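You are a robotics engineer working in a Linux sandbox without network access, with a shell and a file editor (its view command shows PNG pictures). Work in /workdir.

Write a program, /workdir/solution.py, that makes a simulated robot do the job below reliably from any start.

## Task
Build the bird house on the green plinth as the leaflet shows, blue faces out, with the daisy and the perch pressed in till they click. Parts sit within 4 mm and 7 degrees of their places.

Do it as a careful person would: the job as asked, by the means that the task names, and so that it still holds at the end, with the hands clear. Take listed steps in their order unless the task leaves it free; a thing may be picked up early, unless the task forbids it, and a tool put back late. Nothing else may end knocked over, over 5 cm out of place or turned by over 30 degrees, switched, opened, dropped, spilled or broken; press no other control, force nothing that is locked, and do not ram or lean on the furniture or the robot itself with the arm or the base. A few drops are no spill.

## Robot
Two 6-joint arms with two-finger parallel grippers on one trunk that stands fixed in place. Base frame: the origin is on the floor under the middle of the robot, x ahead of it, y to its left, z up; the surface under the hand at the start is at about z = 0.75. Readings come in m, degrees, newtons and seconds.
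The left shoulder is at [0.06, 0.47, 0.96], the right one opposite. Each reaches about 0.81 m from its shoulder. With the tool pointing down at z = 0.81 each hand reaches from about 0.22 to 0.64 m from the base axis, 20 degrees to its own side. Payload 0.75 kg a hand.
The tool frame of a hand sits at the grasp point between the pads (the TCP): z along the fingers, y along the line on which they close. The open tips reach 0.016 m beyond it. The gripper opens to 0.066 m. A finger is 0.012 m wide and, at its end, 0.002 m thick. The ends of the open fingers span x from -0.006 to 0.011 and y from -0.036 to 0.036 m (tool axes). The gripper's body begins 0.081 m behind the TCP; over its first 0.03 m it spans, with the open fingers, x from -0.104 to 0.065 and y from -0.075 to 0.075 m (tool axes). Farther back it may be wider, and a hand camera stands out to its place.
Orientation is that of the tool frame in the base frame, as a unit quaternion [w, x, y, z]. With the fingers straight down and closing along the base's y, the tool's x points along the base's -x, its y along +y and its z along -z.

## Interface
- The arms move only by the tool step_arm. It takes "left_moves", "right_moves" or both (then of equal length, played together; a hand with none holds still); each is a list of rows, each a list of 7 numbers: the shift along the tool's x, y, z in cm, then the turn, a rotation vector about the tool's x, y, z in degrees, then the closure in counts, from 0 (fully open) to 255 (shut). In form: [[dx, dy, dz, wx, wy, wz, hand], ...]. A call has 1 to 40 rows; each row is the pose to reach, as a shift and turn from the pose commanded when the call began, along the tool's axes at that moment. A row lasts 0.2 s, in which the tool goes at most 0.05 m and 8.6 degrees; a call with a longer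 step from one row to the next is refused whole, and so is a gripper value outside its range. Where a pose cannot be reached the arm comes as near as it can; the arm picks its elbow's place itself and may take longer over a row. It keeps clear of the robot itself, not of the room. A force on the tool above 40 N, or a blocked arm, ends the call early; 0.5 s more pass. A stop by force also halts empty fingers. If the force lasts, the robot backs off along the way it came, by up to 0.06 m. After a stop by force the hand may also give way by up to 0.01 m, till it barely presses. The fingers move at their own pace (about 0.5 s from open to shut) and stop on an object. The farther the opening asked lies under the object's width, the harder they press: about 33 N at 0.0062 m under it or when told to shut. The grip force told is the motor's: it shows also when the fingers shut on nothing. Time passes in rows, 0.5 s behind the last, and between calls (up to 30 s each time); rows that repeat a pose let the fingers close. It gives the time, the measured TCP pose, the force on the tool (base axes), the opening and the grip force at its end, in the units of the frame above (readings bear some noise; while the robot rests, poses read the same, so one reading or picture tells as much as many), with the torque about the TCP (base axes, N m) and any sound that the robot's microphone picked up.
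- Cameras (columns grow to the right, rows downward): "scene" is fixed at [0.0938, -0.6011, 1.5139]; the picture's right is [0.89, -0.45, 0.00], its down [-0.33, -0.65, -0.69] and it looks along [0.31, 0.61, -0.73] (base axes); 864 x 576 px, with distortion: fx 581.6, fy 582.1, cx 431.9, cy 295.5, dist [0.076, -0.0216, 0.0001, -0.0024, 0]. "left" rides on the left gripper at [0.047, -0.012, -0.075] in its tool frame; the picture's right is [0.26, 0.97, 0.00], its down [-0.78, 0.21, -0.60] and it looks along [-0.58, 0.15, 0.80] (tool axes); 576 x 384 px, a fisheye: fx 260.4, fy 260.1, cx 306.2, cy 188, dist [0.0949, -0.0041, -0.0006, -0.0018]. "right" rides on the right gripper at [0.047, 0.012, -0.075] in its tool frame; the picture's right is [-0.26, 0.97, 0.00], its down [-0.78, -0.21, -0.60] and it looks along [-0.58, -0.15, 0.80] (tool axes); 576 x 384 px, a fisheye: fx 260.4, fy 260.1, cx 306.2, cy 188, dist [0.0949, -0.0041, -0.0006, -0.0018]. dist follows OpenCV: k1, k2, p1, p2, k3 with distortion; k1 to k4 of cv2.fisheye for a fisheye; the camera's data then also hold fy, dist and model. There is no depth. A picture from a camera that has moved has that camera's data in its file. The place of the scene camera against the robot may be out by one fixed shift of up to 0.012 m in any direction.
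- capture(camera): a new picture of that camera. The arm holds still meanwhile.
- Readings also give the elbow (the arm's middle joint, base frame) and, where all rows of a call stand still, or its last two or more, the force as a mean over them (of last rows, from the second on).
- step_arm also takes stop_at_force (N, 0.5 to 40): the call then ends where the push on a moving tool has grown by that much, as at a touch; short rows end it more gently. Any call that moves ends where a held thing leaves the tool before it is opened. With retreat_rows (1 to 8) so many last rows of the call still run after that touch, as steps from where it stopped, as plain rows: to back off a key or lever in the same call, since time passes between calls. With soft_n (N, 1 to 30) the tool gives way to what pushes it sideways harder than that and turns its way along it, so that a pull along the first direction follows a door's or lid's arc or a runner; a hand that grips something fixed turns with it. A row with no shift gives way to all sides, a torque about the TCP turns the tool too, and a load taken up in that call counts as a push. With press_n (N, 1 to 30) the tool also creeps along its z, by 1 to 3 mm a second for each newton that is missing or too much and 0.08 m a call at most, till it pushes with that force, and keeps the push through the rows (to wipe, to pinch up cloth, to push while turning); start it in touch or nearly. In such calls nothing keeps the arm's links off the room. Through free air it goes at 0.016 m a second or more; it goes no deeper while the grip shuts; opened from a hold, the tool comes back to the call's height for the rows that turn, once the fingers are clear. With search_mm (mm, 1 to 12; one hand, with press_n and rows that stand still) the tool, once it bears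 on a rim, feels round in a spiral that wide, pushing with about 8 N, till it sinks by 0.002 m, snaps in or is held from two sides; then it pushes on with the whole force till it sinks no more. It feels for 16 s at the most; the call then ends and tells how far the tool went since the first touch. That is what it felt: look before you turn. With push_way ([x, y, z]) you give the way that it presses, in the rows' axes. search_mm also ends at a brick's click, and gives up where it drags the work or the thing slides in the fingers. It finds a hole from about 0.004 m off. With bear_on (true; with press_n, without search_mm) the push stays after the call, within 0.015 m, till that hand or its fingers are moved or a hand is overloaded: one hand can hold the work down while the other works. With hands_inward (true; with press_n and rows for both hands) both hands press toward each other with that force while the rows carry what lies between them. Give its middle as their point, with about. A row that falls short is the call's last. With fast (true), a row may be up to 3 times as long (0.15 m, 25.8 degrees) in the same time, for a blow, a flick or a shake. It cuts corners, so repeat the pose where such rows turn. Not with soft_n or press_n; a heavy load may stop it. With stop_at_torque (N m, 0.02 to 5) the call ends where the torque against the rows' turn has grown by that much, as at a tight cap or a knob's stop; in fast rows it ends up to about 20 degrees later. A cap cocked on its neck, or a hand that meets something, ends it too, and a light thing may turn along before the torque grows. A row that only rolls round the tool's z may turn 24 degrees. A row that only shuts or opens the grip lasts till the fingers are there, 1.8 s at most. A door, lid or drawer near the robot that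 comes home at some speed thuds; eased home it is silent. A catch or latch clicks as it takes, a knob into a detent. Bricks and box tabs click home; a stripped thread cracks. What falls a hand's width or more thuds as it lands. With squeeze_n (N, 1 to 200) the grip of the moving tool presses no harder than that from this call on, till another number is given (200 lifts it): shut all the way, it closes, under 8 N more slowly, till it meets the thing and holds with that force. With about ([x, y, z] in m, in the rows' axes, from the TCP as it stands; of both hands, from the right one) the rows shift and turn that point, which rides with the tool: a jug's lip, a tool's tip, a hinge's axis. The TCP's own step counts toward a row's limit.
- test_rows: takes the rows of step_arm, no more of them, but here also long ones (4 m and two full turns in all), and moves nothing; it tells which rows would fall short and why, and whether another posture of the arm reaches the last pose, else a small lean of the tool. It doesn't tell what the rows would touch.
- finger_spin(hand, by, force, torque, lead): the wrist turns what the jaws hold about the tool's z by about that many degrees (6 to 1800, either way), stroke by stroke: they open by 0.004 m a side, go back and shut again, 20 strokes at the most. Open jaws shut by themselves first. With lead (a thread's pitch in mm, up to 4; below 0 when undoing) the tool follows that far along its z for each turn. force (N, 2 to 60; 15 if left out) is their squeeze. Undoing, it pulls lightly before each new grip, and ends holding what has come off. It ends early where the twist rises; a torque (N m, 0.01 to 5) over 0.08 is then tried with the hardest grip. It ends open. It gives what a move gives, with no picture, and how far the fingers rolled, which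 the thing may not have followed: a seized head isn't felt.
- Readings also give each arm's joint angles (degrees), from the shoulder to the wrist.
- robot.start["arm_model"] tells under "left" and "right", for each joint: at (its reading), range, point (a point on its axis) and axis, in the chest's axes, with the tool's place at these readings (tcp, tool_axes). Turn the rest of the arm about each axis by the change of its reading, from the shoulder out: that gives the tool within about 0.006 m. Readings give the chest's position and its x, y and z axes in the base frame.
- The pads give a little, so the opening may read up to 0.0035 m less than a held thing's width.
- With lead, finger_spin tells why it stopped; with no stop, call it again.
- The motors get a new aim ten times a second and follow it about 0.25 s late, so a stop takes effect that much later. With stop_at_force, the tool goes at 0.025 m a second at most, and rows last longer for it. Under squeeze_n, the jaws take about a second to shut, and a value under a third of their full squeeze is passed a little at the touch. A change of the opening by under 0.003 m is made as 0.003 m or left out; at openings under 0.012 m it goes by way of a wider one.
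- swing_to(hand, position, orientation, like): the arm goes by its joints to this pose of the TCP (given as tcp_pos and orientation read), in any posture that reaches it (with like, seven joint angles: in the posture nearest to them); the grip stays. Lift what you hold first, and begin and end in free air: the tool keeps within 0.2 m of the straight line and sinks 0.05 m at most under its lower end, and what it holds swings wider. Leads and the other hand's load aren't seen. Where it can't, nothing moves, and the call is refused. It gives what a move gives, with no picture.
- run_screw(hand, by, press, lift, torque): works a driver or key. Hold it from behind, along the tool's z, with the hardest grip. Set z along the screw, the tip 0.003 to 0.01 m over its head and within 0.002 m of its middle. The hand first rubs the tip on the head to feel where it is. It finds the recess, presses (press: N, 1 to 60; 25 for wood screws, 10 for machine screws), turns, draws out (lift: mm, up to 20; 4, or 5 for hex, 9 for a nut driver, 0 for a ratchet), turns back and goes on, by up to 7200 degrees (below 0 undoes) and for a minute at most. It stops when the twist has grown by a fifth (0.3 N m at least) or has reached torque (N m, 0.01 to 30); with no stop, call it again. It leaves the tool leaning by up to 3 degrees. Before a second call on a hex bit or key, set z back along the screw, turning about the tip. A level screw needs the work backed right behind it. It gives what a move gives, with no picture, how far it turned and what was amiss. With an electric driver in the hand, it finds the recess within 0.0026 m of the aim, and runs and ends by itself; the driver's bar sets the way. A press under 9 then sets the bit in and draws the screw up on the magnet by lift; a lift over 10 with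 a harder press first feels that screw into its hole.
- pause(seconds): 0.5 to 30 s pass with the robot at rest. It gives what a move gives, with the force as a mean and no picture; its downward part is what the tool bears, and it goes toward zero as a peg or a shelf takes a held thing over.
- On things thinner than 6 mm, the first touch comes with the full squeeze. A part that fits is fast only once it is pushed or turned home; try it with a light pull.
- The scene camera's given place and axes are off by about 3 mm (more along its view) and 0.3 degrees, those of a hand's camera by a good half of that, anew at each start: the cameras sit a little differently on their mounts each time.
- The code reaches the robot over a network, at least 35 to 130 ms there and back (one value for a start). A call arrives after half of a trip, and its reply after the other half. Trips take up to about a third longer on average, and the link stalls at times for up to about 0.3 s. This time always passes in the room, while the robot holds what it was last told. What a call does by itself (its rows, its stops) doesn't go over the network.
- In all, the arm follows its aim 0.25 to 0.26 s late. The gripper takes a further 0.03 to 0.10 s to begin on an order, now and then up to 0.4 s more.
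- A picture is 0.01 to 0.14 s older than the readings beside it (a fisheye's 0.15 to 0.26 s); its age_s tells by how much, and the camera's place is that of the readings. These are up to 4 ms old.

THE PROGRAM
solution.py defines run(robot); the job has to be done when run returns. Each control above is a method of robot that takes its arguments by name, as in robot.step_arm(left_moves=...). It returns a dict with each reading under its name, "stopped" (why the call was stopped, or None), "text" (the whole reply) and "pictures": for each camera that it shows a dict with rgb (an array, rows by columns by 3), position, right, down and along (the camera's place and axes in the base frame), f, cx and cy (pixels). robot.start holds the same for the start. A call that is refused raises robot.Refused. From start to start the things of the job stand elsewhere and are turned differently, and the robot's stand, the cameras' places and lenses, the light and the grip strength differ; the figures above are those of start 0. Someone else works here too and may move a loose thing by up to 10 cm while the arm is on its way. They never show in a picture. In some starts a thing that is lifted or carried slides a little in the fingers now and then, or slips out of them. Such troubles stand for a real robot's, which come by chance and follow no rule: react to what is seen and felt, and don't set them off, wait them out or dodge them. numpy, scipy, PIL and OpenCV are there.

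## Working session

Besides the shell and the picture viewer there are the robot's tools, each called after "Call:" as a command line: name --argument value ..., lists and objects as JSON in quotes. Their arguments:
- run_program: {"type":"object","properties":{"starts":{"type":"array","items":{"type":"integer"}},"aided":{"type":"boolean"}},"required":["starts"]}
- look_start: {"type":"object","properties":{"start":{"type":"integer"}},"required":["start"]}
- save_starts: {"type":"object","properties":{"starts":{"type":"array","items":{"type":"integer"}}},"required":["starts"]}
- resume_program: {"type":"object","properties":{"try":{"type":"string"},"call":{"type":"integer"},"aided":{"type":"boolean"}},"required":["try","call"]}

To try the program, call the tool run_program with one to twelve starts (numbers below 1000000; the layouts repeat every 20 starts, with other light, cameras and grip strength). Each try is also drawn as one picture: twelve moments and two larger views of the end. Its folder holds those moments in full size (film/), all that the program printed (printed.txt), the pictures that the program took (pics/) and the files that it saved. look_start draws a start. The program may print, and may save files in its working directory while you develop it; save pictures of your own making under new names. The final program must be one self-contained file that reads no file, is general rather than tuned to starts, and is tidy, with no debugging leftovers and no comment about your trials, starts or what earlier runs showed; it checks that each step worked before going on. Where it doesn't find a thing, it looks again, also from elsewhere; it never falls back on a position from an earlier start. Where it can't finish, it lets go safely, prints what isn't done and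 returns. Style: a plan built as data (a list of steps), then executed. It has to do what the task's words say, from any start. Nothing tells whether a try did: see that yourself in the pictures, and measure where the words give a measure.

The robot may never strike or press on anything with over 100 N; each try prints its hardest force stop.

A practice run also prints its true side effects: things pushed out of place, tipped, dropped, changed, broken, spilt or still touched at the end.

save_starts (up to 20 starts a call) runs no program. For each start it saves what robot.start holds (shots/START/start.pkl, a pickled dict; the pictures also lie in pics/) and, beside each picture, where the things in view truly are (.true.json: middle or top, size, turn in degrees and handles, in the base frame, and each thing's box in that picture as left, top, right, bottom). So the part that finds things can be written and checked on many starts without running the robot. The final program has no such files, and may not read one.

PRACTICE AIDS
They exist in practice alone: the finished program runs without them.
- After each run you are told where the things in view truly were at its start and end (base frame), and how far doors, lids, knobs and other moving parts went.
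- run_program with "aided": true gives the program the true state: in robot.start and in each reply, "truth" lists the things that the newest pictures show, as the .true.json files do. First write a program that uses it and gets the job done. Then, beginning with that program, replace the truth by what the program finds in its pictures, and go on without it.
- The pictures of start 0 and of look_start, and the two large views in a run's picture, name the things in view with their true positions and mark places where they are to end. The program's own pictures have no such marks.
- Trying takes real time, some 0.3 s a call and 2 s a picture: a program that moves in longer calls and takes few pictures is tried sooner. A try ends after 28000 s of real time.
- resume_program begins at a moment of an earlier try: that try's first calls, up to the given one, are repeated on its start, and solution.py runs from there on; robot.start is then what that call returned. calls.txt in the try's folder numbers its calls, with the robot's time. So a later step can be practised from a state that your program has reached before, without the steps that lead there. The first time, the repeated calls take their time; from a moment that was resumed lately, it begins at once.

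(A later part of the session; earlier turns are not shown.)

```bash
cd /workdir && cat src/60_arm.py src/65_planning.py src/70_scene.py
```

```text
# ------------------------------------------------------------------------------------ moving an arm

JOINT_STIFFNESS = np.array([66, 280, 280, 62, 140, 50])
FRICTION_LAG = np.array([0.11, 0.58, 0.38, 0.12, 0.12, 0.16]) * DEG
SAG_PER_TORQUE = np.array([0, 0.13, 0.12, 0.63, 0.32, 0]) * DEG
MODEL_ERROR = spread(0.7, 0.15)
LONGEST_LEAD = 0.064
PAD_GIVE = 1.1 * MM
PAD = np.array([3, 0, 6]) * MM


class Arm:
    """One arm: its readings, its command, and the estimated frames of its hand and camera.

    The joints are springs with friction. Commands lead the way by what the friction holds back, and
    lie beyond the wanted pose by what it takes to push.
    """

    def __init__(self, scene, name):
        self.scene, self.name, belief, start = scene, name, scene.belief, scene.robot.start
        self.linkage = Linkage(belief, np.add(start["arm_model"][name]["point"][1], start["chest position"]))
        self.hand = Frame(belief, self.linkage, SAME, MODEL_ERROR)
        self.cast = None
        self.lens = View(start["pictures"][name], np.zeros(2))
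        self.closure = 0
        self.load, self.grip = None, None
        self.trim = np.zeros(6)
        self.note(start)
        self.command = self.reading
        mount = inverse(self.reading) @ camera_reading(start["pictures"][name])
        self.camera = Frame(belief, self.hand, mount, spread([1.2, 1.2, 2.2], 0.2))

    def note(self, reply):
        """Takes in a reply's readings. What was learnt of the hand's local error fades as it travels."""
        before, self.reply = self.linkage.read, reply
        self.reading = pose(Rotation.from_quat(np.roll(reply[f"{self.name}_orientation"], -1)).as_matrix(),
                            reply[f"{self.name}_tcp_pos"])
        self.opening = reply[f"{self.name}_width"]
        self.linkage.note(self.reading)
        travel = length(self.linkage.read - before)
        kept = np.exp(-travel / (40 * DEG)) * (0.97 if travel > 0.3 * DEG else 0.998)
        self.hand.local = motion(kept * twist(self.hand.local))
        self.hand.fade(kept)
        self.hand.loosen(MODEL_ERROR * np.sqrt(1 - kept ** 2))

    def joints(self):
        return self.linkage.solve(self.hand.pose())

    def empty(self):
        return self.opening < 2 * MM

    def pieces(self):
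        return self.linkage.pieces(self.joints(), self.opening)

    def anchor(self):
        """Makes the commanded pose a known one; rows count from it."""
        self.command = self.linkage.tool(self.holding(self.linkage.read))
        quaternion = np.roll(Rotation.from_matrix(self.command[:3, :3]).as_quat(), 1)
        self.scene.call("swing_to", hand=self.name, position=self.command[:3, 3].tolist(),
                        orientation=quaternion.tolist(), like=self.reply[f"{self.name}_joint angles"])

    def send(self, aims, **options):
        """Commands joint angles, a row each, with rows added where the steps are too long."""
        poses = [self.command]
        for T in self.linkage.tool(np.array(aims)):
            way, angle = apart(poses[-1], T)
            poses += list(between(poses[-1], T, int(max(way / 0.048, angle / (8.4 * DEG))) + 1))
        for chunk in np.array_split(poses[1:], (len(poses) + 19) // 21):
            steps = twist(inverse(self.command) @ chunk)
            rows = np.c_[steps[:, :3] * 100, steps[:, 3:] / DEG].tolist()
            self.scene.call("step_arm", **{f"{self.name}_moves": [[*row, self.closure] for row in rows]}, **options)
            self.command = chunk[-1]
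            if self.reply["stopped"] or "out of reach" in self.reply["text"]:
                reason = self.reply["stopped"] or "out of reach"
                for arm in self.scene.arms:
                    arm.anchor()
                raise Trouble(f"the {self.name} arm was held up: {reason}")
            if self.load and self.empty():
                raise Trouble(f"the {self.load.kind} slipped out of the fingers")

    def to_readings(self, joints):
        """What the joints will read when they truly stand so."""
        joints = self.linkage.solve(self.linkage.tool(joints) @ inverse(self.hand.local))
        return joints - self.linkage.excess(joints - self.linkage.excess(joints))

    def holding(self, readings):
        """The command that holds the joints at these readings."""
        return readings - SAG_PER_TORQUE * self.linkage.weight(readings) + self.trim

    def give(self, joints, force, point):
        """How far the command has to lie beyond the joints for a force at a point."""
        give = self.linkage.screws(joints).T @ np.r_[force, np.cross(point, force)] / JOINT_STIFFNESS
        most = LONGEST_LEAD / max(0.56, length((point - self.linkage.shoulder)[:2]))
        return give.clip(-most, most)

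    def follow(self, joints, push=0.0, relax=True):
        """Goes through true joint angles, a row each, and comes to rest. A push is given as from give."""
        if not np.isfinite(joints).all():
            raise Trouble(f"the {self.name} arm does not reach that far")
        wanted = self.to_readings(joints)
        lag, aims = np.zeros(6), []
        for q, step in zip(wanted, np.diff(wanted, axis=0, prepend=[self.linkage.read])):
            lag = np.clip(lag + 12 * step, -FRICTION_LAG, FRICTION_LAG)
            aims.append(self.holding(q) + lag)
        aims = np.array(aims) + push
        self.send([*aims, aims[-1], aims[-1], *([self.holding(wanted[-1])] if relax else [])])
        return wanted[-1] - self.linkage.read

    def line(self, T, step=0.015):
        """True joint angles along the straight way to a hand pose."""
        way, angle = apart(self.hand.pose(), T)
        return self.linkage.solve(between(self.hand.pose(), T, int(max(way, angle * 0.15) / step) + 1))

    def move(self, T, step=0.015, within=np.inf, point=PAD):
        """Goes straight to a hand pose, and corrects until a point of the hand is near enough."""
        left = self.follow(self.line(T, step))
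        for _ in range(4):
            if apart(self.hand.pose(), T, point)[0] < within:
                break
            self.trim += 0.7 * np.clip(left, -0.4 * DEG, 0.4 * DEG)
            left = self.follow(self.line(T))

    def press(self, poses, force, point):
        """Moves the load through poses, pushing with a force at one of its points."""
        poses = np.array(poses)
        joints = self.linkage.solve(poses @ inverse(self.load.local))
        pushes = [self.give(q, force, place) for q, (place,) in zip(joints, carry(poses, point[None]))]
        self.follow(joints, np.array(pushes), relax=False)

    def bear(self, force):
        """Pushes with the pads from where the hand is."""
        joints = self.joints()
        self.follow(np.array([joints] * 2), self.give(joints, force, carry(self.hand.pose(), PAD[None])[0]), relax=False)

    def ease(self):
        """Stops pushing: the command goes to where the arm is."""
        self.send([self.holding(self.linkage.read)] * 2)

    def set_opening(self, opening):
        self.closure = int(np.clip(round(255 * (1 - opening / WIDEST)), 0, 255))
        self.send([self.linkage.solve(self.command)] * 4)
# ---------------------------------------------------------------------------------- clear passages

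FAR = 0.032
TABLE = Shape(500).block(rectangle(700, 0, 1000, 2400), -150, 0).done()
UNSEEN = Shape(500).block(rectangle(700, 0, 1000, 2400), 700, 940).block(rectangle(900, 0, 700, 2400), 700, 1050).done()
PEDESTAL = Shape(200).block(rectangle(-15, 0, 150, 150), -400, -20).done()
TRUNK = Shape(500).block(rectangle(0, 0, 390, 2000), 0, 855).done()


def clearance(movers, obstacles, least=-2 * MM):
    """The gap, from about least up to FAR, between (shape, stack of poses) pairs and (shape, pose) pairs."""
    count = max(len(poses) for _, poses in movers)
    gaps = np.full(count, FAR)
    for (shape, poses), (obstacle, T) in product(movers, obstacles):
        relative = np.broadcast_to(inverse(T) @ poses, (count, 4, 4))
        coarse = max(0, shape.spacing - 6) * 0.4 * MM
        rough = obstacle.distance(carry(relative, shape.middle[None]))[:, 0] - shape.radius - coarse
        near = np.nonzero((rough < gaps) & (gaps > least))[0]
        for part in np.array_split(near, len(near) // 200 + 1):
            points = carry(relative[part], shape.skin)
            close = length(points - obstacle.middle) < obstacle.radius + FAR
            distances = np.full(close.shape, FAR + coarse)
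            distances[close] = obstacle.distance(points[close])
            gaps[part] = np.minimum(gaps[part], distances.min(1, initial=np.inf) - coarse)
    return gaps


def strain(joints):
    """How awkward postures are; infinite outside the working range."""
    room = np.nan_to_num(np.minimum(joints - LOWEST, HIGHEST - joints), nan=-1)
    cost = np.exp(-np.abs(room) / (12 * DEG)).sum(-1) + 0.3 * np.nan_to_num(joints[..., 3]) ** 2
    return np.where((room > 0).all(-1), cost, np.inf)


class Passage:
    """The room that one arm has among obstacles. A load is a (shape, pose in the hand) pair."""

    def __init__(self, arm, obstacles, opening, load=None):
        self.linkage, self.obstacles, self.opening, self.load = arm.linkage, obstacles, opening, load

    def gaps(self, joints):
        gaps = np.full(len(joints), -np.inf)
        able = np.isfinite(joints).all(1)
        if able.any():
            *hand, wrist, lower, upper = self.linkage.pieces(joints[able], (self.opening * np.ones(len(joints)))[able])
            if self.load:
                hand.append((self.load[0], hand[0][1] @ self.load[1]))
            gaps[able] = np.min([clearance([*hand, wrist, lower], [*self.obstacles, (TRUNK, SAME)]),
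                                 clearance(hand, [lower]) + 0.012,
                                 clearance(hand, [upper, (PEDESTAL, shift(self.linkage.shoulder))]) - 0.002], axis=0)
        return gaps

    def steps(self, start, end, way=0.035, angle=7.5 * DEG):
        """Joint angles from start to end, without start, so that the tool's steps stay short."""
        poses = self.linkage.tool(np.linspace(start, end, 9))
        ways, angles = apart(poses[:-1], poses[1:])
        return np.linspace(start, end, int(8 * max(ways.max() / way, angles.max() / angle)) + 2)[1:]

    def route(self, start, end, dice, margin=0.018):
        """A clear way in joint space, straight or by way of one or two other postures."""
        ends = self.gaps(np.array([start, end]))

        def clear(*corners):
            joints = np.concatenate([self.steps(a, b, 0.015, 4 * DEG) for a, b in zip(corners, corners[1:])])
            near = [gap - 2 * MM + 0.03 * length(joints - q) for gap, q in zip(ends, (start, end))]
            return (self.gaps(joints) > np.minimum(margin, np.minimum(*near))).all()

        def detours(q, scatter):
            lifted = self.linkage.solve(shift(np.outer([0.05, 0.1, 0.16], Z)) @ self.linkage.tool(q))
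            joints = np.r_[lifted, q + dice.normal(size=(60, 6)) * scatter * DEG]
            joints = joints[np.isfinite(strain(joints))]
            return joints[self.gaps(joints) > margin]

        def corners():
            yield start, end
            for scatter in (15, 30, 50):
                middles = np.r_[detours((start + end) / 2, scatter), detours(start, scatter), detours(end, scatter)]
                middles = middles[np.argsort(length(middles - start) + length(middles - end))]
                from_start, to_end = [], []
                for q in middles[:40]:
                    leaves, arrives = clear(start, q), clear(q, end)
                    if leaves and arrives:
                        yield start, q, end
                    from_start += [q] * int(leaves)
                    to_end += [q] * int(arrives)
                yield from ((start, a, b, end) for a, b in product(from_start[:6], to_end[:6]))

        for way in corners():
            if clear(*way):
                return np.concatenate([self.steps(a, b) for a, b in zip(way, way[1:])])
        return None
# --------------------------------------------------------------------------------------- the scene

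PARKED = np.array([0, -32, 128, 0, 70, 0]) * DEG
ROUGH = ("leaflet", "lamp")
SIGHT = unit(np.array([0, -0.33, 1]))


class Thing(Frame):
    def __init__(self, belief, kind):
        super().__init__(belief)
        self.kind, self.shape = kind, SHAPES[kind]
        self.known, self.origin = False, None

    def put(self, parent, T, deviations, axes=None):
        super().put(parent, T, deviations, axes)
        self.known = True

    def middle(self):
        return carry(self.pose(), self.shape.middle[None])[0]


class Photo:
    """A view that is kept for later, with the posture that it was taken in."""

    def __init__(self, scene, arm, view):
        self.arm, self.view, self.read = arm, view, arm.linkage.read
        self.matches = {}
        eye = inverse(arm.camera.pose())
        self.hands = [(shape, eye @ T, grown) for shape, T, grown in scene.hands_in_sight(arm, arm.hand.pose())]

    def shows(self, thing):
        return bool(self.matches.get(thing) and self.matches[thing].good)

    def sight(self, screens):
        linkage = self.arm.linkage
        eye = inverse(linkage.tool(self.read + linkage.excess(self.read)) @ self.arm.camera.local)
        return self.view, eye, [(shape, eye @ T, grown) for shape, T, grown in screens] + self.hands


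class Scene:
    """The arms and the things on the table, as far as the pictures have shown them."""

    def __init__(self, robot):
        self.robot, self.belief = robot, Belief()
        self.arms = [Arm(self, name) for name in ("left", "right")]
        self.table = Frame(self.belief, None, shift(TABLE_HEIGHT * Z), spread([0, 0, 2], 0))
        self.things = []
        self.unseen = [(UNSEEN, SAME)]
        self.dice = np.random.default_rng(0)
        self.clicks = 0

    def call(self, control, **arguments):
        try:
            reply = getattr(self.robot, control)(**arguments)
        except self.robot.Refused as refusal:
            raise Trouble(f"the robot refused a move: {refusal}") from refusal
        self.clicks += any(sound in str(reply.get("heard")) for sound in ("click", "snap"))
        for arm in self.arms:
            arm.note(reply)

    def add(self, kind):
        self.things.append(Thing(self.belief, kind))
        return self.things[-1]

    def all(self, kind):
        return [thing for thing in self.things if thing.kind == kind]

    def riders(self, base):
        """The things that sit in another, or in one of those."""
        near = [thing for thing in self.things if thing.parent is base]
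        return near + [rider for thing in near for rider in self.riders(thing)]

    def other(self, arm):
        return self.arms[arm is self.arms[0]]

    def fixtures(self, *left_out):
        """What stands on the table, and the table itself."""
        return [(thing.shape, thing.pose()) for thing in self.things if thing.known and thing not in left_out
                and not any(thing is arm.load for arm in self.arms)] + [(TABLE, self.table.pose())] + self.unseen

    def passage(self, arm, *left_out):
        other = self.other(arm)
        carried = [(other.load.shape, other.load.pose())] if other.load not in (None, *left_out) else []
        return Passage(arm, self.fixtures(*left_out) + other.pieces() + carried, arm.opening,
                       arm.load and (arm.load.shape, arm.load.local))

    def go(self, arm, joints):
        way = self.passage(arm).route(arm.joints(), joints, self.dice)
        if way is None:
            raise Trouble(f"the {arm.name} arm has no clear way")
        arm.follow(way)

    def park(self, arm):
        if length(arm.joints() - PARKED) > 5 * DEG:
            self.go(arm, PARKED)

    def in_sight(self, *left_out):
        """The known things as screens: (shape, pose, by how much it is grown)."""
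        return [(thing.shape, thing.pose(), -0.3 * MM) for thing in self.things if thing.known and thing not in left_out]

    def hands_in_sight(self, arm, hand):
        fingers = [(shape, T, 0.7 * MM) for shape, T in arm.linkage.hand_pieces(hand, arm.opening)[1:]]
        return fingers + [(shape, T, 1.5 * MM) for shape, T in self.other(arm).pieces()]

    def screens(self, arm, thing, hand=None):
        """Everything that may hide a thing from an arm's camera, now or from another pose of the hand."""
        hand = arm.hand.pose() if hand is None else hand
        screens = self.in_sight(thing, arm.load) + self.hands_in_sight(arm, hand)
        if arm.load not in (None, thing):
            screens.append((arm.load.shape, hand @ arm.load.local, -0.3 * MM))
        eye = inverse(hand @ arm.camera.local)
        return [(shape, eye @ T, grown) for shape, T, grown in screens]

    def face(self, arm, point, distance, things=(), before=(), places=None, reserved=(), steep=1.5):
        """Brings a camera to where it sees things or places about a point well, in a direction unlike those before.

        The arm stays out of reserved room, which is given as (shape, pose) pairs.
        """
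        count, dice = 4000, self.dice
        toward = unit(dice.normal(size=(count, 3)) * [1, 1, 0.6] - 1.2 * Z)
        across = unit(np.cross(toward, dice.normal(size=(count, 3))))
        eyes = pose(np.stack([across, np.cross(toward, across), toward], -1),
                    point - toward * distance * dice.uniform(0.9, 1.25, (count, 1)))
        sights = unit(SIGHT + dice.normal(size=(count, 3)) * [0.15, 0.05, 0])
        joints = arm.linkage.solve(eyes @ turn(np.cross(sights, Z)) @ inverse(arm.camera.local))
        cost = strain(joints) + 0.25 * length(joints - arm.joints()) + steep * toward[:, 2]
        cost += sum(3 * np.exp((toward @ direction - 1) / 0.08) for direction in before)
        best = np.argsort(cost)[:min(300, np.isfinite(cost).sum())]
        best = best[self.passage(arm).gaps(joints[best]) > 0.025]
        best = best[Passage(arm, reserved, arm.opening).gaps(joints[best]) > 0.02][:30]
        for i, thing in product(best, things):
            hand = arm.linkage.tool(joints[i])
            M = inverse(hand @ arm.camera.local) @ thing.pose()
            seen = arm.lens.outline(thing.shape, M, self.screens(arm, thing, hand), gap=8)[0]
            cost[i] -= 1.5 * np.log(3 + np.exp(-length(carry(thing.pose(), seen) - point) / 0.1).sum())
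        for i in () if places is None else best:
            hand = arm.linkage.tool(joints[i])
            seen = arm.lens.visible(carry(inverse(hand @ arm.camera.local), places), self.screens(arm, None, hand))
            cost[i] -= 5 * seen.mean()
        for i in best[np.argsort(cost[best])][:3]:
            way = self.passage(arm).route(arm.joints(), joints[i], dice)
            if way is not None:
                arm.follow(way)
                return toward[i]
        if distance < 0.4:
            return self.face(arm, point, 1.3 * distance, things, before, places, reserved, steep)
        raise Trouble(f"the {arm.name} camera finds no place to look from")

    def observe(self, arm, things=None):
        """Takes a picture, and tracks the given things in it, or else all that have exact shapes."""
        self.call("pause", seconds=1)
        photo = Photo(self, arm, View(self.robot.capture(camera=arm.name)["pictures"][arm.name], arm.cast))
        things = [thing for thing in self.things if thing.kind not in ROUGH] if things is None else things
        photo.matches = {thing: self.track(photo.view, arm, thing) for thing in things if thing.known}
        return photo

    def track(self, view, arm, thing):
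        """Fits a thing near where it is expected; the filter learns from a good fit."""
        expected, _, covariance = self.belief.relation(arm.camera, thing)
        screens = self.screens(arm, thing)
        gap = 2 if thing.shape.round else 4
        points = view.outline(thing.shape, expected, screens, 2 * gap)[0]
        if len(points) < 8:
            return None
        covariance = covariance + np.diag(spread(0.02, 0.01) ** 2)
        guesses = expected @ motion(self.dice.multivariate_normal(np.zeros(6), covariance, 1500))
        pixels = view.project(carry(guesses[:40], points))
        blur = np.percentile(length(pixels.std(0)), 80)
        starts = [expected] + ([*shortlist(thing.shape, guesses, [(view, SAME, screens)], 4, 0.003 + 0.04 * thing.shape.size)] if blur > 2.5 else [])
        reaches = (5, 3.5, 2.5, 2) if blur > 1.2 else (3, 2)
        match = max((view.fit(thing.shape, M, expected, covariance, screens, reaches, gap) for M in starts),
                    key=lambda m: m.score)
        if match.good:
            self.belief.update(arm.camera, thing, match.pose, match.information, match.gradient)
        return match
```

```bash
cd /workdir && cat src/76_grips.py src/78_handling.py src/79_plinth.py
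```

```text
# ------------------------------------------------------------------------------------ choosing grips

STANDOFF = 0.045
BRUSH = -2 * MM
HAND_OVER = 3.0
TIP = np.array([4, 0, 11]) * MM
HALVES = QUARTERS[::2]
SYMMETRIES = {"fence": HALVES, "roof": HALVES, "daisy": turn(Z, np.arange(8) * 45 * DEG), "perch": turn(Z, np.arange(24) * 15 * DEG)}


@dataclass
class Grip:
    """A hand's pose in a part's frame, the part's width there and the opening that clears it. Or a stack of such."""
    pose: np.ndarray
    width: np.ndarray
    opening: np.ndarray
    cost: np.ndarray

    def __getitem__(self, index):
        return Grip(*(field[index] for field in vars(self).values()))

    def backed(self, way):
        return self.pose @ shift(-way * Z)

    def alike(self, kind):
        """The grips that a part's symmetry makes of this one, along a last axis."""
        poses = SYMMETRIES.get(kind, SAME[None]) @ self.pose[..., None, :, :]
        return Grip(poses, *(np.multiply.outer(v, np.ones(poses.shape[-3])) for v in (self.width, self.opening, self.cost)))


def pinches(width, closing, approach, points, leans, cost=0.0, pad=PAD, slack=14):
    """The fields of the grips that put the pads on points (mm), leaning about the line on which they close."""
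    found = []
    for point, lean, y in product(points, leans, (closing, -closing)):
        z = turn(closing, lean * DEG)[:3, :3] @ approach
        T = pose(np.c_[np.cross(y, z), y, z], np.array(point) * MM) @ shift(-pad)
        found.append((T, width * MM, min((width + slack) * MM, WIDEST), cost))
    return found


def workable(kind, found):
    """The grips in which only the pads come near the part: a row for each, with those that are alike."""
    grips, part = Grip(*map(np.array, zip(*found))), [(SHAPES[kind], SAME)]
    fingers = [(finger, grips.pose @ shift(np.outer(side * grips.opening / 2, Y))) for finger, side in zip(FINGERS, (1, -1))]
    palms = [(draw_palm(side), grips.pose) for side in (1, -1)]
    return grips[(clearance(fingers, part) > 1.5 * MM) & (clearance(palms, part) > 6 * MM)].alike(kind)


def panel_grips(top, sides):
    found = pinches(6, Y, -Z, top, range(-75, 76, 15))
    for side in (1, -1):
        found += pinches(6, Y, -side * X, [(side * x, 0, z) for x, z in sides], range(-40, 41, 20), 0.5)
    return found


GABLE_GRIPS = panel_grips([(0, 0, 132), (22, 0, 112), (-22, 0, 112)], [(28, 40), (28, 70)])
GRIPS = {kind: workable(kind, found) for kind, found in {
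    "post": [grip for axis in (X, Y) for z, cost in ((50, 0), (75, 0.1), (100, 0.6))
             for grip in pinches(22, axis, -Z, [(0, 0, z)], range(-105, 106, 15), cost)],
    "wall": panel_grips([(0, 0, 80), (18, 0, 82), (-18, 0, 82)], [(28, 35), (28, 60)]),
    "plain gable": GABLE_GRIPS,
    "drilled gable": GABLE_GRIPS,
    "fence": pinches(6, Y, -Z, [(x, 0, 46) for x in (-24, -8, 8, 24)], range(-70, 71, 10), slack=10)[::2]
             + pinches(60, X, -Z, [(0, 0, 44)], range(-90, 91, 10), 1.5)[::2],
    "daisy": pinches(52, X, -Z, [(0, 0, 14.5)], range(-60, 61, 10), 0, TIP, 10)[::2]
             + pinches(52, X, Z, [(0, 0, 7.5)], (-20, 0, 20), 0, TIP, 10)[::2],
    "perch": pinches(11.2, X, -Z, [(0, 0, 18), (0, 0, 27)], range(-120, -39, 10), 0, TIP, 8)
             + pinches(16, X, -Z, [(0, 0, 42)], range(-120, 1, 15), 1.5, TIP, 7)
             + pinches(49, Z, -Y, [(0, 0, 24.5)], [0], 1.5, TIP, 8),
    "roof": [grip for y, cost in ((0, 0), (18, 0.6), (36, 2))
             for grip in pinches(14, X, -Z, [(0, y, 92)], range(-75, 76, 15), cost, TIP)],
}.items()}


def rising(T, *heights):
    """A part's poses as it moves along its own z."""
    return T @ shift(np.outer(heights, Z))


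def lifting(part):
    return shift(np.outer([0.002, 0.03], Z)) @ part.pose()


def holding_costs(fixtures, arm, grips, track):
    """What it costs to take or leave a part at the first pose of a track, and to move it along the track."""
    flat = grips[grips.width > 0]
    coming = [track[0] @ flat.backed(way) for way in (STANDOFF, STANDOFF / 2)]
    joints = arm.linkage.solve(np.array([*coming, *(T @ flat.pose for T in track)]))
    steps = np.nan_to_num(np.abs(np.diff(joints, axis=0)), nan=np.pi).max((0, 2))
    costs = np.where(steps < 50 * DEG, strain(joints).max(0) + 2 * steps, np.inf)
    gaps = np.full(len(costs), FAR)
    for stage in np.roll(joints, -2, 0):
        able = np.nonzero(np.isfinite(costs) & (gaps > BRUSH))[0]
        gaps[able] = np.minimum(gaps[able], Passage(arm, fixtures, flat.opening[able]).gaps(stage[able]))
    tightness = 4 * np.exp(-gaps.clip(BRUSH) / 0.004) + 2 * np.exp(-gaps.clip(BRUSH) / 0.0012)
    return np.where(gaps > BRUSH, costs + tightness, np.inf).reshape(grips.width.shape)


def taking_costs(giver, given, taker, grips, needs):
    """What it costs to take a part out of a hand by each grip, added to the needs of its row."""
    held = [giver.linkage.hand_pieces(given.backed(way), given.opening) for way in (0, 0.02)]
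    gaps = np.where(needs[:, None] < needs.min() + 4, FAR, 0 * grips.width)
    for way, pieces in ((0, held[0]), (0.02, held[0]), (STANDOFF, held[0]), (0, held[1])):
        able = gaps > 4 * MM
        hands = taker.linkage.hand_pieces(grips[able].backed(way), grips.opening[able])
        gaps[able] = np.minimum(gaps[able], clearance(hands, pieces, 4 * MM))
    return HAND_OVER + needs[:, None] + np.where(gaps > 4 * MM, 6 * np.exp(-gaps.clip(0) / 0.008), np.inf)


def meeting(scene, part, arms, grips):
    """The cost and pose of a part in the air where two arms can have it by their grips."""
    dice, count = scene.dice, 6000
    places = dice.uniform([0.32, -0.15, 0.9], [0.48, 0.15, 1.15], (count, 3))
    poses = pose(Rotation.random(count, dice).as_matrix(), places) @ shift(-part.shape.middle)
    joints = np.array([[arm.linkage.solve(poses @ grip.backed(way)) for way in (0, STANDOFF)] for arm, grip in zip(arms, grips)])
    steps = np.nan_to_num(np.abs(joints[:, 0] - joints[:, 1]), nan=np.pi).max((0, 2))
    costs = strain(joints).max(1).sum(0) + np.where(steps < 30 * DEG, 2 * steps, np.inf)
    costs += 4 * (places[:, 2] - 1) + 8 * part.shape.size * (1 - poses[:, 2, 2])
    best, fixtures = np.argsort(costs)[:min(40, np.isfinite(costs).sum())], scene.fixtures(part)
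    for arm, grip, stages in zip(arms, grips, joints):
        for stage in stages:
            best = best[Passage(arm, fixtures, grip.opening, (part.shape, inverse(grip.pose))).gaps(stage[best]) > 0.022]
    return (costs[best[0]], poses[best[0]]) if len(best) else (np.inf, None)


@dataclass
class Way:
    """How a part gets to its seat: one arm holds it so, and may have to pass it to the other."""
    cost: float
    part: Thing = None
    arm: Arm = None
    grip: Grip = None
    next_grip: Grip = None
    meeting: np.ndarray = None
    symmetry: np.ndarray = None


def cheaper(*ways):
    return min(ways, key=lambda way: way.cost)


def seating_costs(scene, arm, part, track):
    grips = GRIPS[part.kind]
    return (holding_costs(scene.fixtures(part), arm, grips, track) + grips.cost).min(1)


def passing(scene, offers, needs, best):
    """The best of a given way and those that go on from offers by a hand-over. Needs are each arm's costs by rows of grips."""
    for offer in sorted(offers, key=lambda offer: offer.cost + needs[scene.other(offer.arm)].min())[:40]:
        grips, taker = GRIPS[offer.part.kind], scene.other(offer.arm)
        if offer.cost + HAND_OVER + needs[taker].min() >= best.cost - 1.5:
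            break
        costs = offer.cost + taking_costs(offer.arm, offer.grip, taker, grips, needs[taker])
        for index in np.c_[np.unravel_index(np.argsort(costs, None)[:8], costs.shape)]:
            cost, grip = costs[tuple(index)], grips[tuple(index)]
            if cost < best.cost - 1:
                awkward, T = meeting(scene, offer.part, (offer.arm, taker), (offer.grip, grip))
                best = cheaper(best, replace(offer, cost=cost + awkward / 2, next_grip=grip, meeting=T))
    return best


def with_hand_overs(scene, offers, needs, best):
    """The best of a given way, those with one hand-over, and those where the other hand gives the part back."""
    best = passing(scene, offers, needs, best)
    if offers and best.cost > cheaper(*offers).cost + 3 * HAND_OVER + 3:
        grips, arm = GRIPS[offers[0].part.kind], cheaper(*offers).arm
        helper = scene.other(arm)
        back = [taking_costs(helper, grips[row, 0], arm, grips, needs[arm]).min() for row in range(len(grips.width))]
        best = passing(scene, offers, {arm: needs[arm] + np.inf, helper: back + grips.cost[:, 0] / 2 + 1}, best)
    return best


def way_from_hand(scene, arm, track):
    """The best way for a held part to get to the seat where a track begins."""
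    part = arm.load
    offer = Way(0, part, arm, replace(arm.grip, pose=inverse(part.local)))
    alike = offer.grip.alike(part.kind)
    costs = holding_costs(scene.fixtures(part), arm, alike, track)
    direct = replace(offer, cost=costs.min(), symmetry=alike.pose[costs.argmin()] @ part.local)
    if direct.cost < 3 * HAND_OVER:
        return direct
    return with_hand_overs(scene, [offer], {hand: seating_costs(scene, hand, part, track) for hand in scene.arms}, direct)


def way_from_table(scene, parts, track):
    """The best way for one of several like parts to get to the seat where a track begins."""
    grips, best, offers = GRIPS[parts[0].kind], Way(np.inf), []
    needs = {arm: seating_costs(scene, arm, parts[0], track) for arm in scene.arms}
    for part, arm in product(parts, scene.arms):
        costs = holding_costs(scene.fixtures(part), arm, grips, lifting(part))
        for index in zip(*np.nonzero(np.isfinite(costs))):
            best = cheaper(best, Way(costs[index] + needs[arm][index[0]], part, arm, grips[index]))
            offers.append(Way(costs[index] + grips.cost[index] / 2, part, arm, grips[index]))
    return with_hand_overs(scene, offers, needs, best)
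# ----------------------------------------------------------------------------------- handling parts

def sight_of(scene, arm, part):
    """Takes a picture that has to show a part about where it is thought to be."""
    photo = scene.observe(arm)
    if not photo.shows(part):
        part.loosen(spread(4, 4))
        photo.matches[part] = scene.track(photo.view, arm, part)
    if not photo.shows(part):
        raise Missing(part)


def pinch(scene, arm, part, grip):
    """Closes in on a part, correcting by sight, and shuts the fingers on it."""
    if Passage(arm, scene.fixtures(), np.linspace(0, WIDEST, 6)).gaps(np.tile(arm.joints(), (6, 1))).min() < 0.01:
        scene.park(arm)
    arm.set_opening(grip.opening)
    scene.go(arm, arm.linkage.solve(part.pose() @ grip.backed(STANDOFF)))
    for way, within in ((0.022, 2 * MM), (0, 1.2 * MM)):
        sight_of(scene, arm, part)
        arm.move(part.pose() @ grip.backed(way), 0.01, within)
    arm.grip = grip
    arm.set_opening(0)
    if abs(arm.opening + PAD_GIVE - grip.width) > 2.5 * MM:
        raise Missing(part)


def load(arm, part):
    """Notes that a part now goes with a hand, midway between the pads."""
    part.put(arm.hand, part.pose(), spread(1.5, 2), arm.hand.pose())
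    arm.load = part


def let_go(arm):
    """Takes the strain out of the arm, opens the fingers and backs away."""
    arm.ease()
    arm.set_opening(arm.grip.opening)
    arm.load = arm.grip = None
    arm.move(arm.hand.pose() @ shift(-STANDOFF * Z), 0.01)


def take(scene, arm, part, grip):
    scene.park(scene.other(arm))
    pinch(scene, arm, part, grip)
    part.origin = part.pose()
    load(arm, part)


def pick_up(scene, way):
    take(scene, way.arm, way.part, way.grip)
    way.arm.move(shift(0.03 * Z) @ way.arm.hand.pose(), 0.008)
    sight_of(scene, way.arm, way.part)


def hand_over(scene, way):
    giver, taker, part = way.arm, scene.other(way.arm), way.part
    scene.go(giver, giver.linkage.solve(way.meeting @ inverse(part.local)))
    pinch(scene, taker, part, way.next_grip)
    load(taker, part)
    let_go(giver)
    sight_of(scene, taker, part)
    scene.park(giver)
# -------------------------------------------------------------------------------- turning the plinth
# The arms are stiff along their reach and soft across it. So the plinth is first turned till the
# house's front looks toward the arm that will press the daisy in.

FRONT = at(0, -35, 26)
FRAMEWORK = [("post", at(-50, 65, 6, -90)), ("post", at(50, 65, 6, 180)), ("post", at(-50, -35, 6)), ("post", at(50, -35, 6, 90)),
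             ("wall", at(-50, 15, 26, -90)), ("wall", at(50, 15, 26, 90)),
             ("plain gable", at(0, 65, 26, 180)), ("drilled gable", FRONT)]
PERCH_HOLE, DAISY_HOLE = at(0, 2, 25) @ UPRIGHT, at(0, 2, 70) @ UPRIGHT
SOCKET_GRIPS = Grip(*map(np.array, zip(*pinches(34, X, -Z, [(np.sign(x) * 78, y, 22) for x, y in SOCKETS], range(-20, 21, 10), 0, TIP))))


def on_table(scene, x, y, yaws):
    return shift([x, y, scene.table.pose()[2, 3]]) @ turn(Z, yaws)


def turning(start, end):
    """Headings in short steps, the shorter way round."""
    angle = wrapped(end - start)
    return start + np.linspace(0, angle, int(abs(angle) / (7 * DEG)) + 2)


def best_stand(scene):
    """The pose of the plinth that suits the work best, among those that it can be turned to."""
    (plinth,), (daisy,), boards = scene.all("plinth"), scene.all("daisy"), scene.all("left board") + scene.all("right board")
    arm, grips, stands = scene.arms[int(daisy.middle()[1] < plinth.middle()[1])], GRIPS["daisy"], []
    things = [thing for thing in scene.things if thing.known and thing is not plinth]
    around = [(thing.shape, thing.pose()) for thing in things]
    staying = scene.fixtures(plinth, daisy, *(thing for thing in things if thing.kind in dict(FRAMEWORK)))
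    picks = holding_costs(scene.fixtures(daisy), arm, grips, lifting(daisy)).min(1).clip(0, 3 * HAND_OVER)
    x0, y0, _ = np.mean([board.middle() for board in boards], axis=0)
    for x, askew in product(x0 + np.arange(-0.06, 0.07, 0.02), np.arange(-30, 46, 15) * DEG):
        yaw = np.arctan2(*([x, y0, 0] - arm.linkage.shoulder)[1::-1]) - 90 * DEG + askew
        ys, yaws = y0 + np.arange(-0.04, 0.04, 0.003), turning(heading(plinth.pose()), yaw)
        sweeps = np.array([shift(4 * MM * Z) @ on_table(scene, x, y, yaws) for y in ys])
        gaps = clearance([(plinth.shape, sweeps.reshape(-1, 4, 4))], around, -FAR).reshape(len(ys), -1)
        rooms = (np.exp(-gaps.min(1) / 0.004) + 2 * np.exp(-gaps[:, -1] / 0.006)) / 2
        T = on_table(scene, x, ys[rooms.argmin()], yaw)
        house = [(plinth.shape, T)] + [(SHAPES[kind], T @ seat) for kind, seat in FRAMEWORK]
        seats = holding_costs(staying + house, arm, grips, rising(T @ FRONT @ DAISY_HOLE, 0, 0.02)).min(1)
        stands.append(((picks + seats).min() + rooms.min() + (askew / (30 * DEG)) ** 2 + 25 * abs(x - 0.365), T))
    return min(stands, key=lambda stand: stand[0])[1]


def stroke(scene, plinth, track):
    """An arm, a grip, and as much of a track as the arm can slide the plinth along."""
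    for strokes in range(1, 5):
        part = track[:len(track) // strokes + 1]
        costs = np.array([holding_costs(scene.fixtures(plinth), arm, SOCKET_GRIPS, part) for arm in scene.arms])
        costs += 3 * (1 + SOCKET_GRIPS.pose[:, 2, 2]) ** 0.5
        if costs.min() < 2.5 + strokes:
            i, k = np.unravel_index(costs.argmin(), costs.shape)
            return scene.arms[i], SOCKET_GRIPS[k], part
    raise Trouble("neither hand can move the plinth")


def drag(arm, track):
    """Slides the load along a track. The soft waist is led by as much as it lags."""
    lead = np.zeros(6)
    for joints in arm.linkage.solve(track @ inverse(arm.load.local)):
        lead[0] = np.clip(lead[0] + 0.7 * arm.follow(joints[None], lead, relax=False)[0], -4 * DEG, 4 * DEG)


def turn_plinth(scene):
    (plinth,), goal = scene.all("plinth"), best_stand(scene)
    for _ in range(7):
        start = plinth.pose()
        way, angle = apart(start, goal)
        if way < 0.012 and angle < 6 * DEG:
            return
        turns = on_table(scene, *goal[:2, 3], turning(heading(start), heading(goal)))
        arm, grip, track = stroke(scene, plinth, np.r_[[start], between(start, turns[0], int(way / 0.01) + 1), turns])
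        take(scene, arm, plinth, grip)
        try:
            drag(arm, track[1:])
        finally:
            set_down(scene, plinth, plinth.pose())
            let_go(arm)
        for thing in scene.things:
            if thing.parent is scene.table:
                thing.loosen(SLIDE, axes_of(thing.shape, thing.pose()))
        sight_of(scene, arm, plinth)
        look_round(scene, plinth.middle(), 0.3, 2, [plinth], arm)
    raise Trouble("the plinth does not come round")
```

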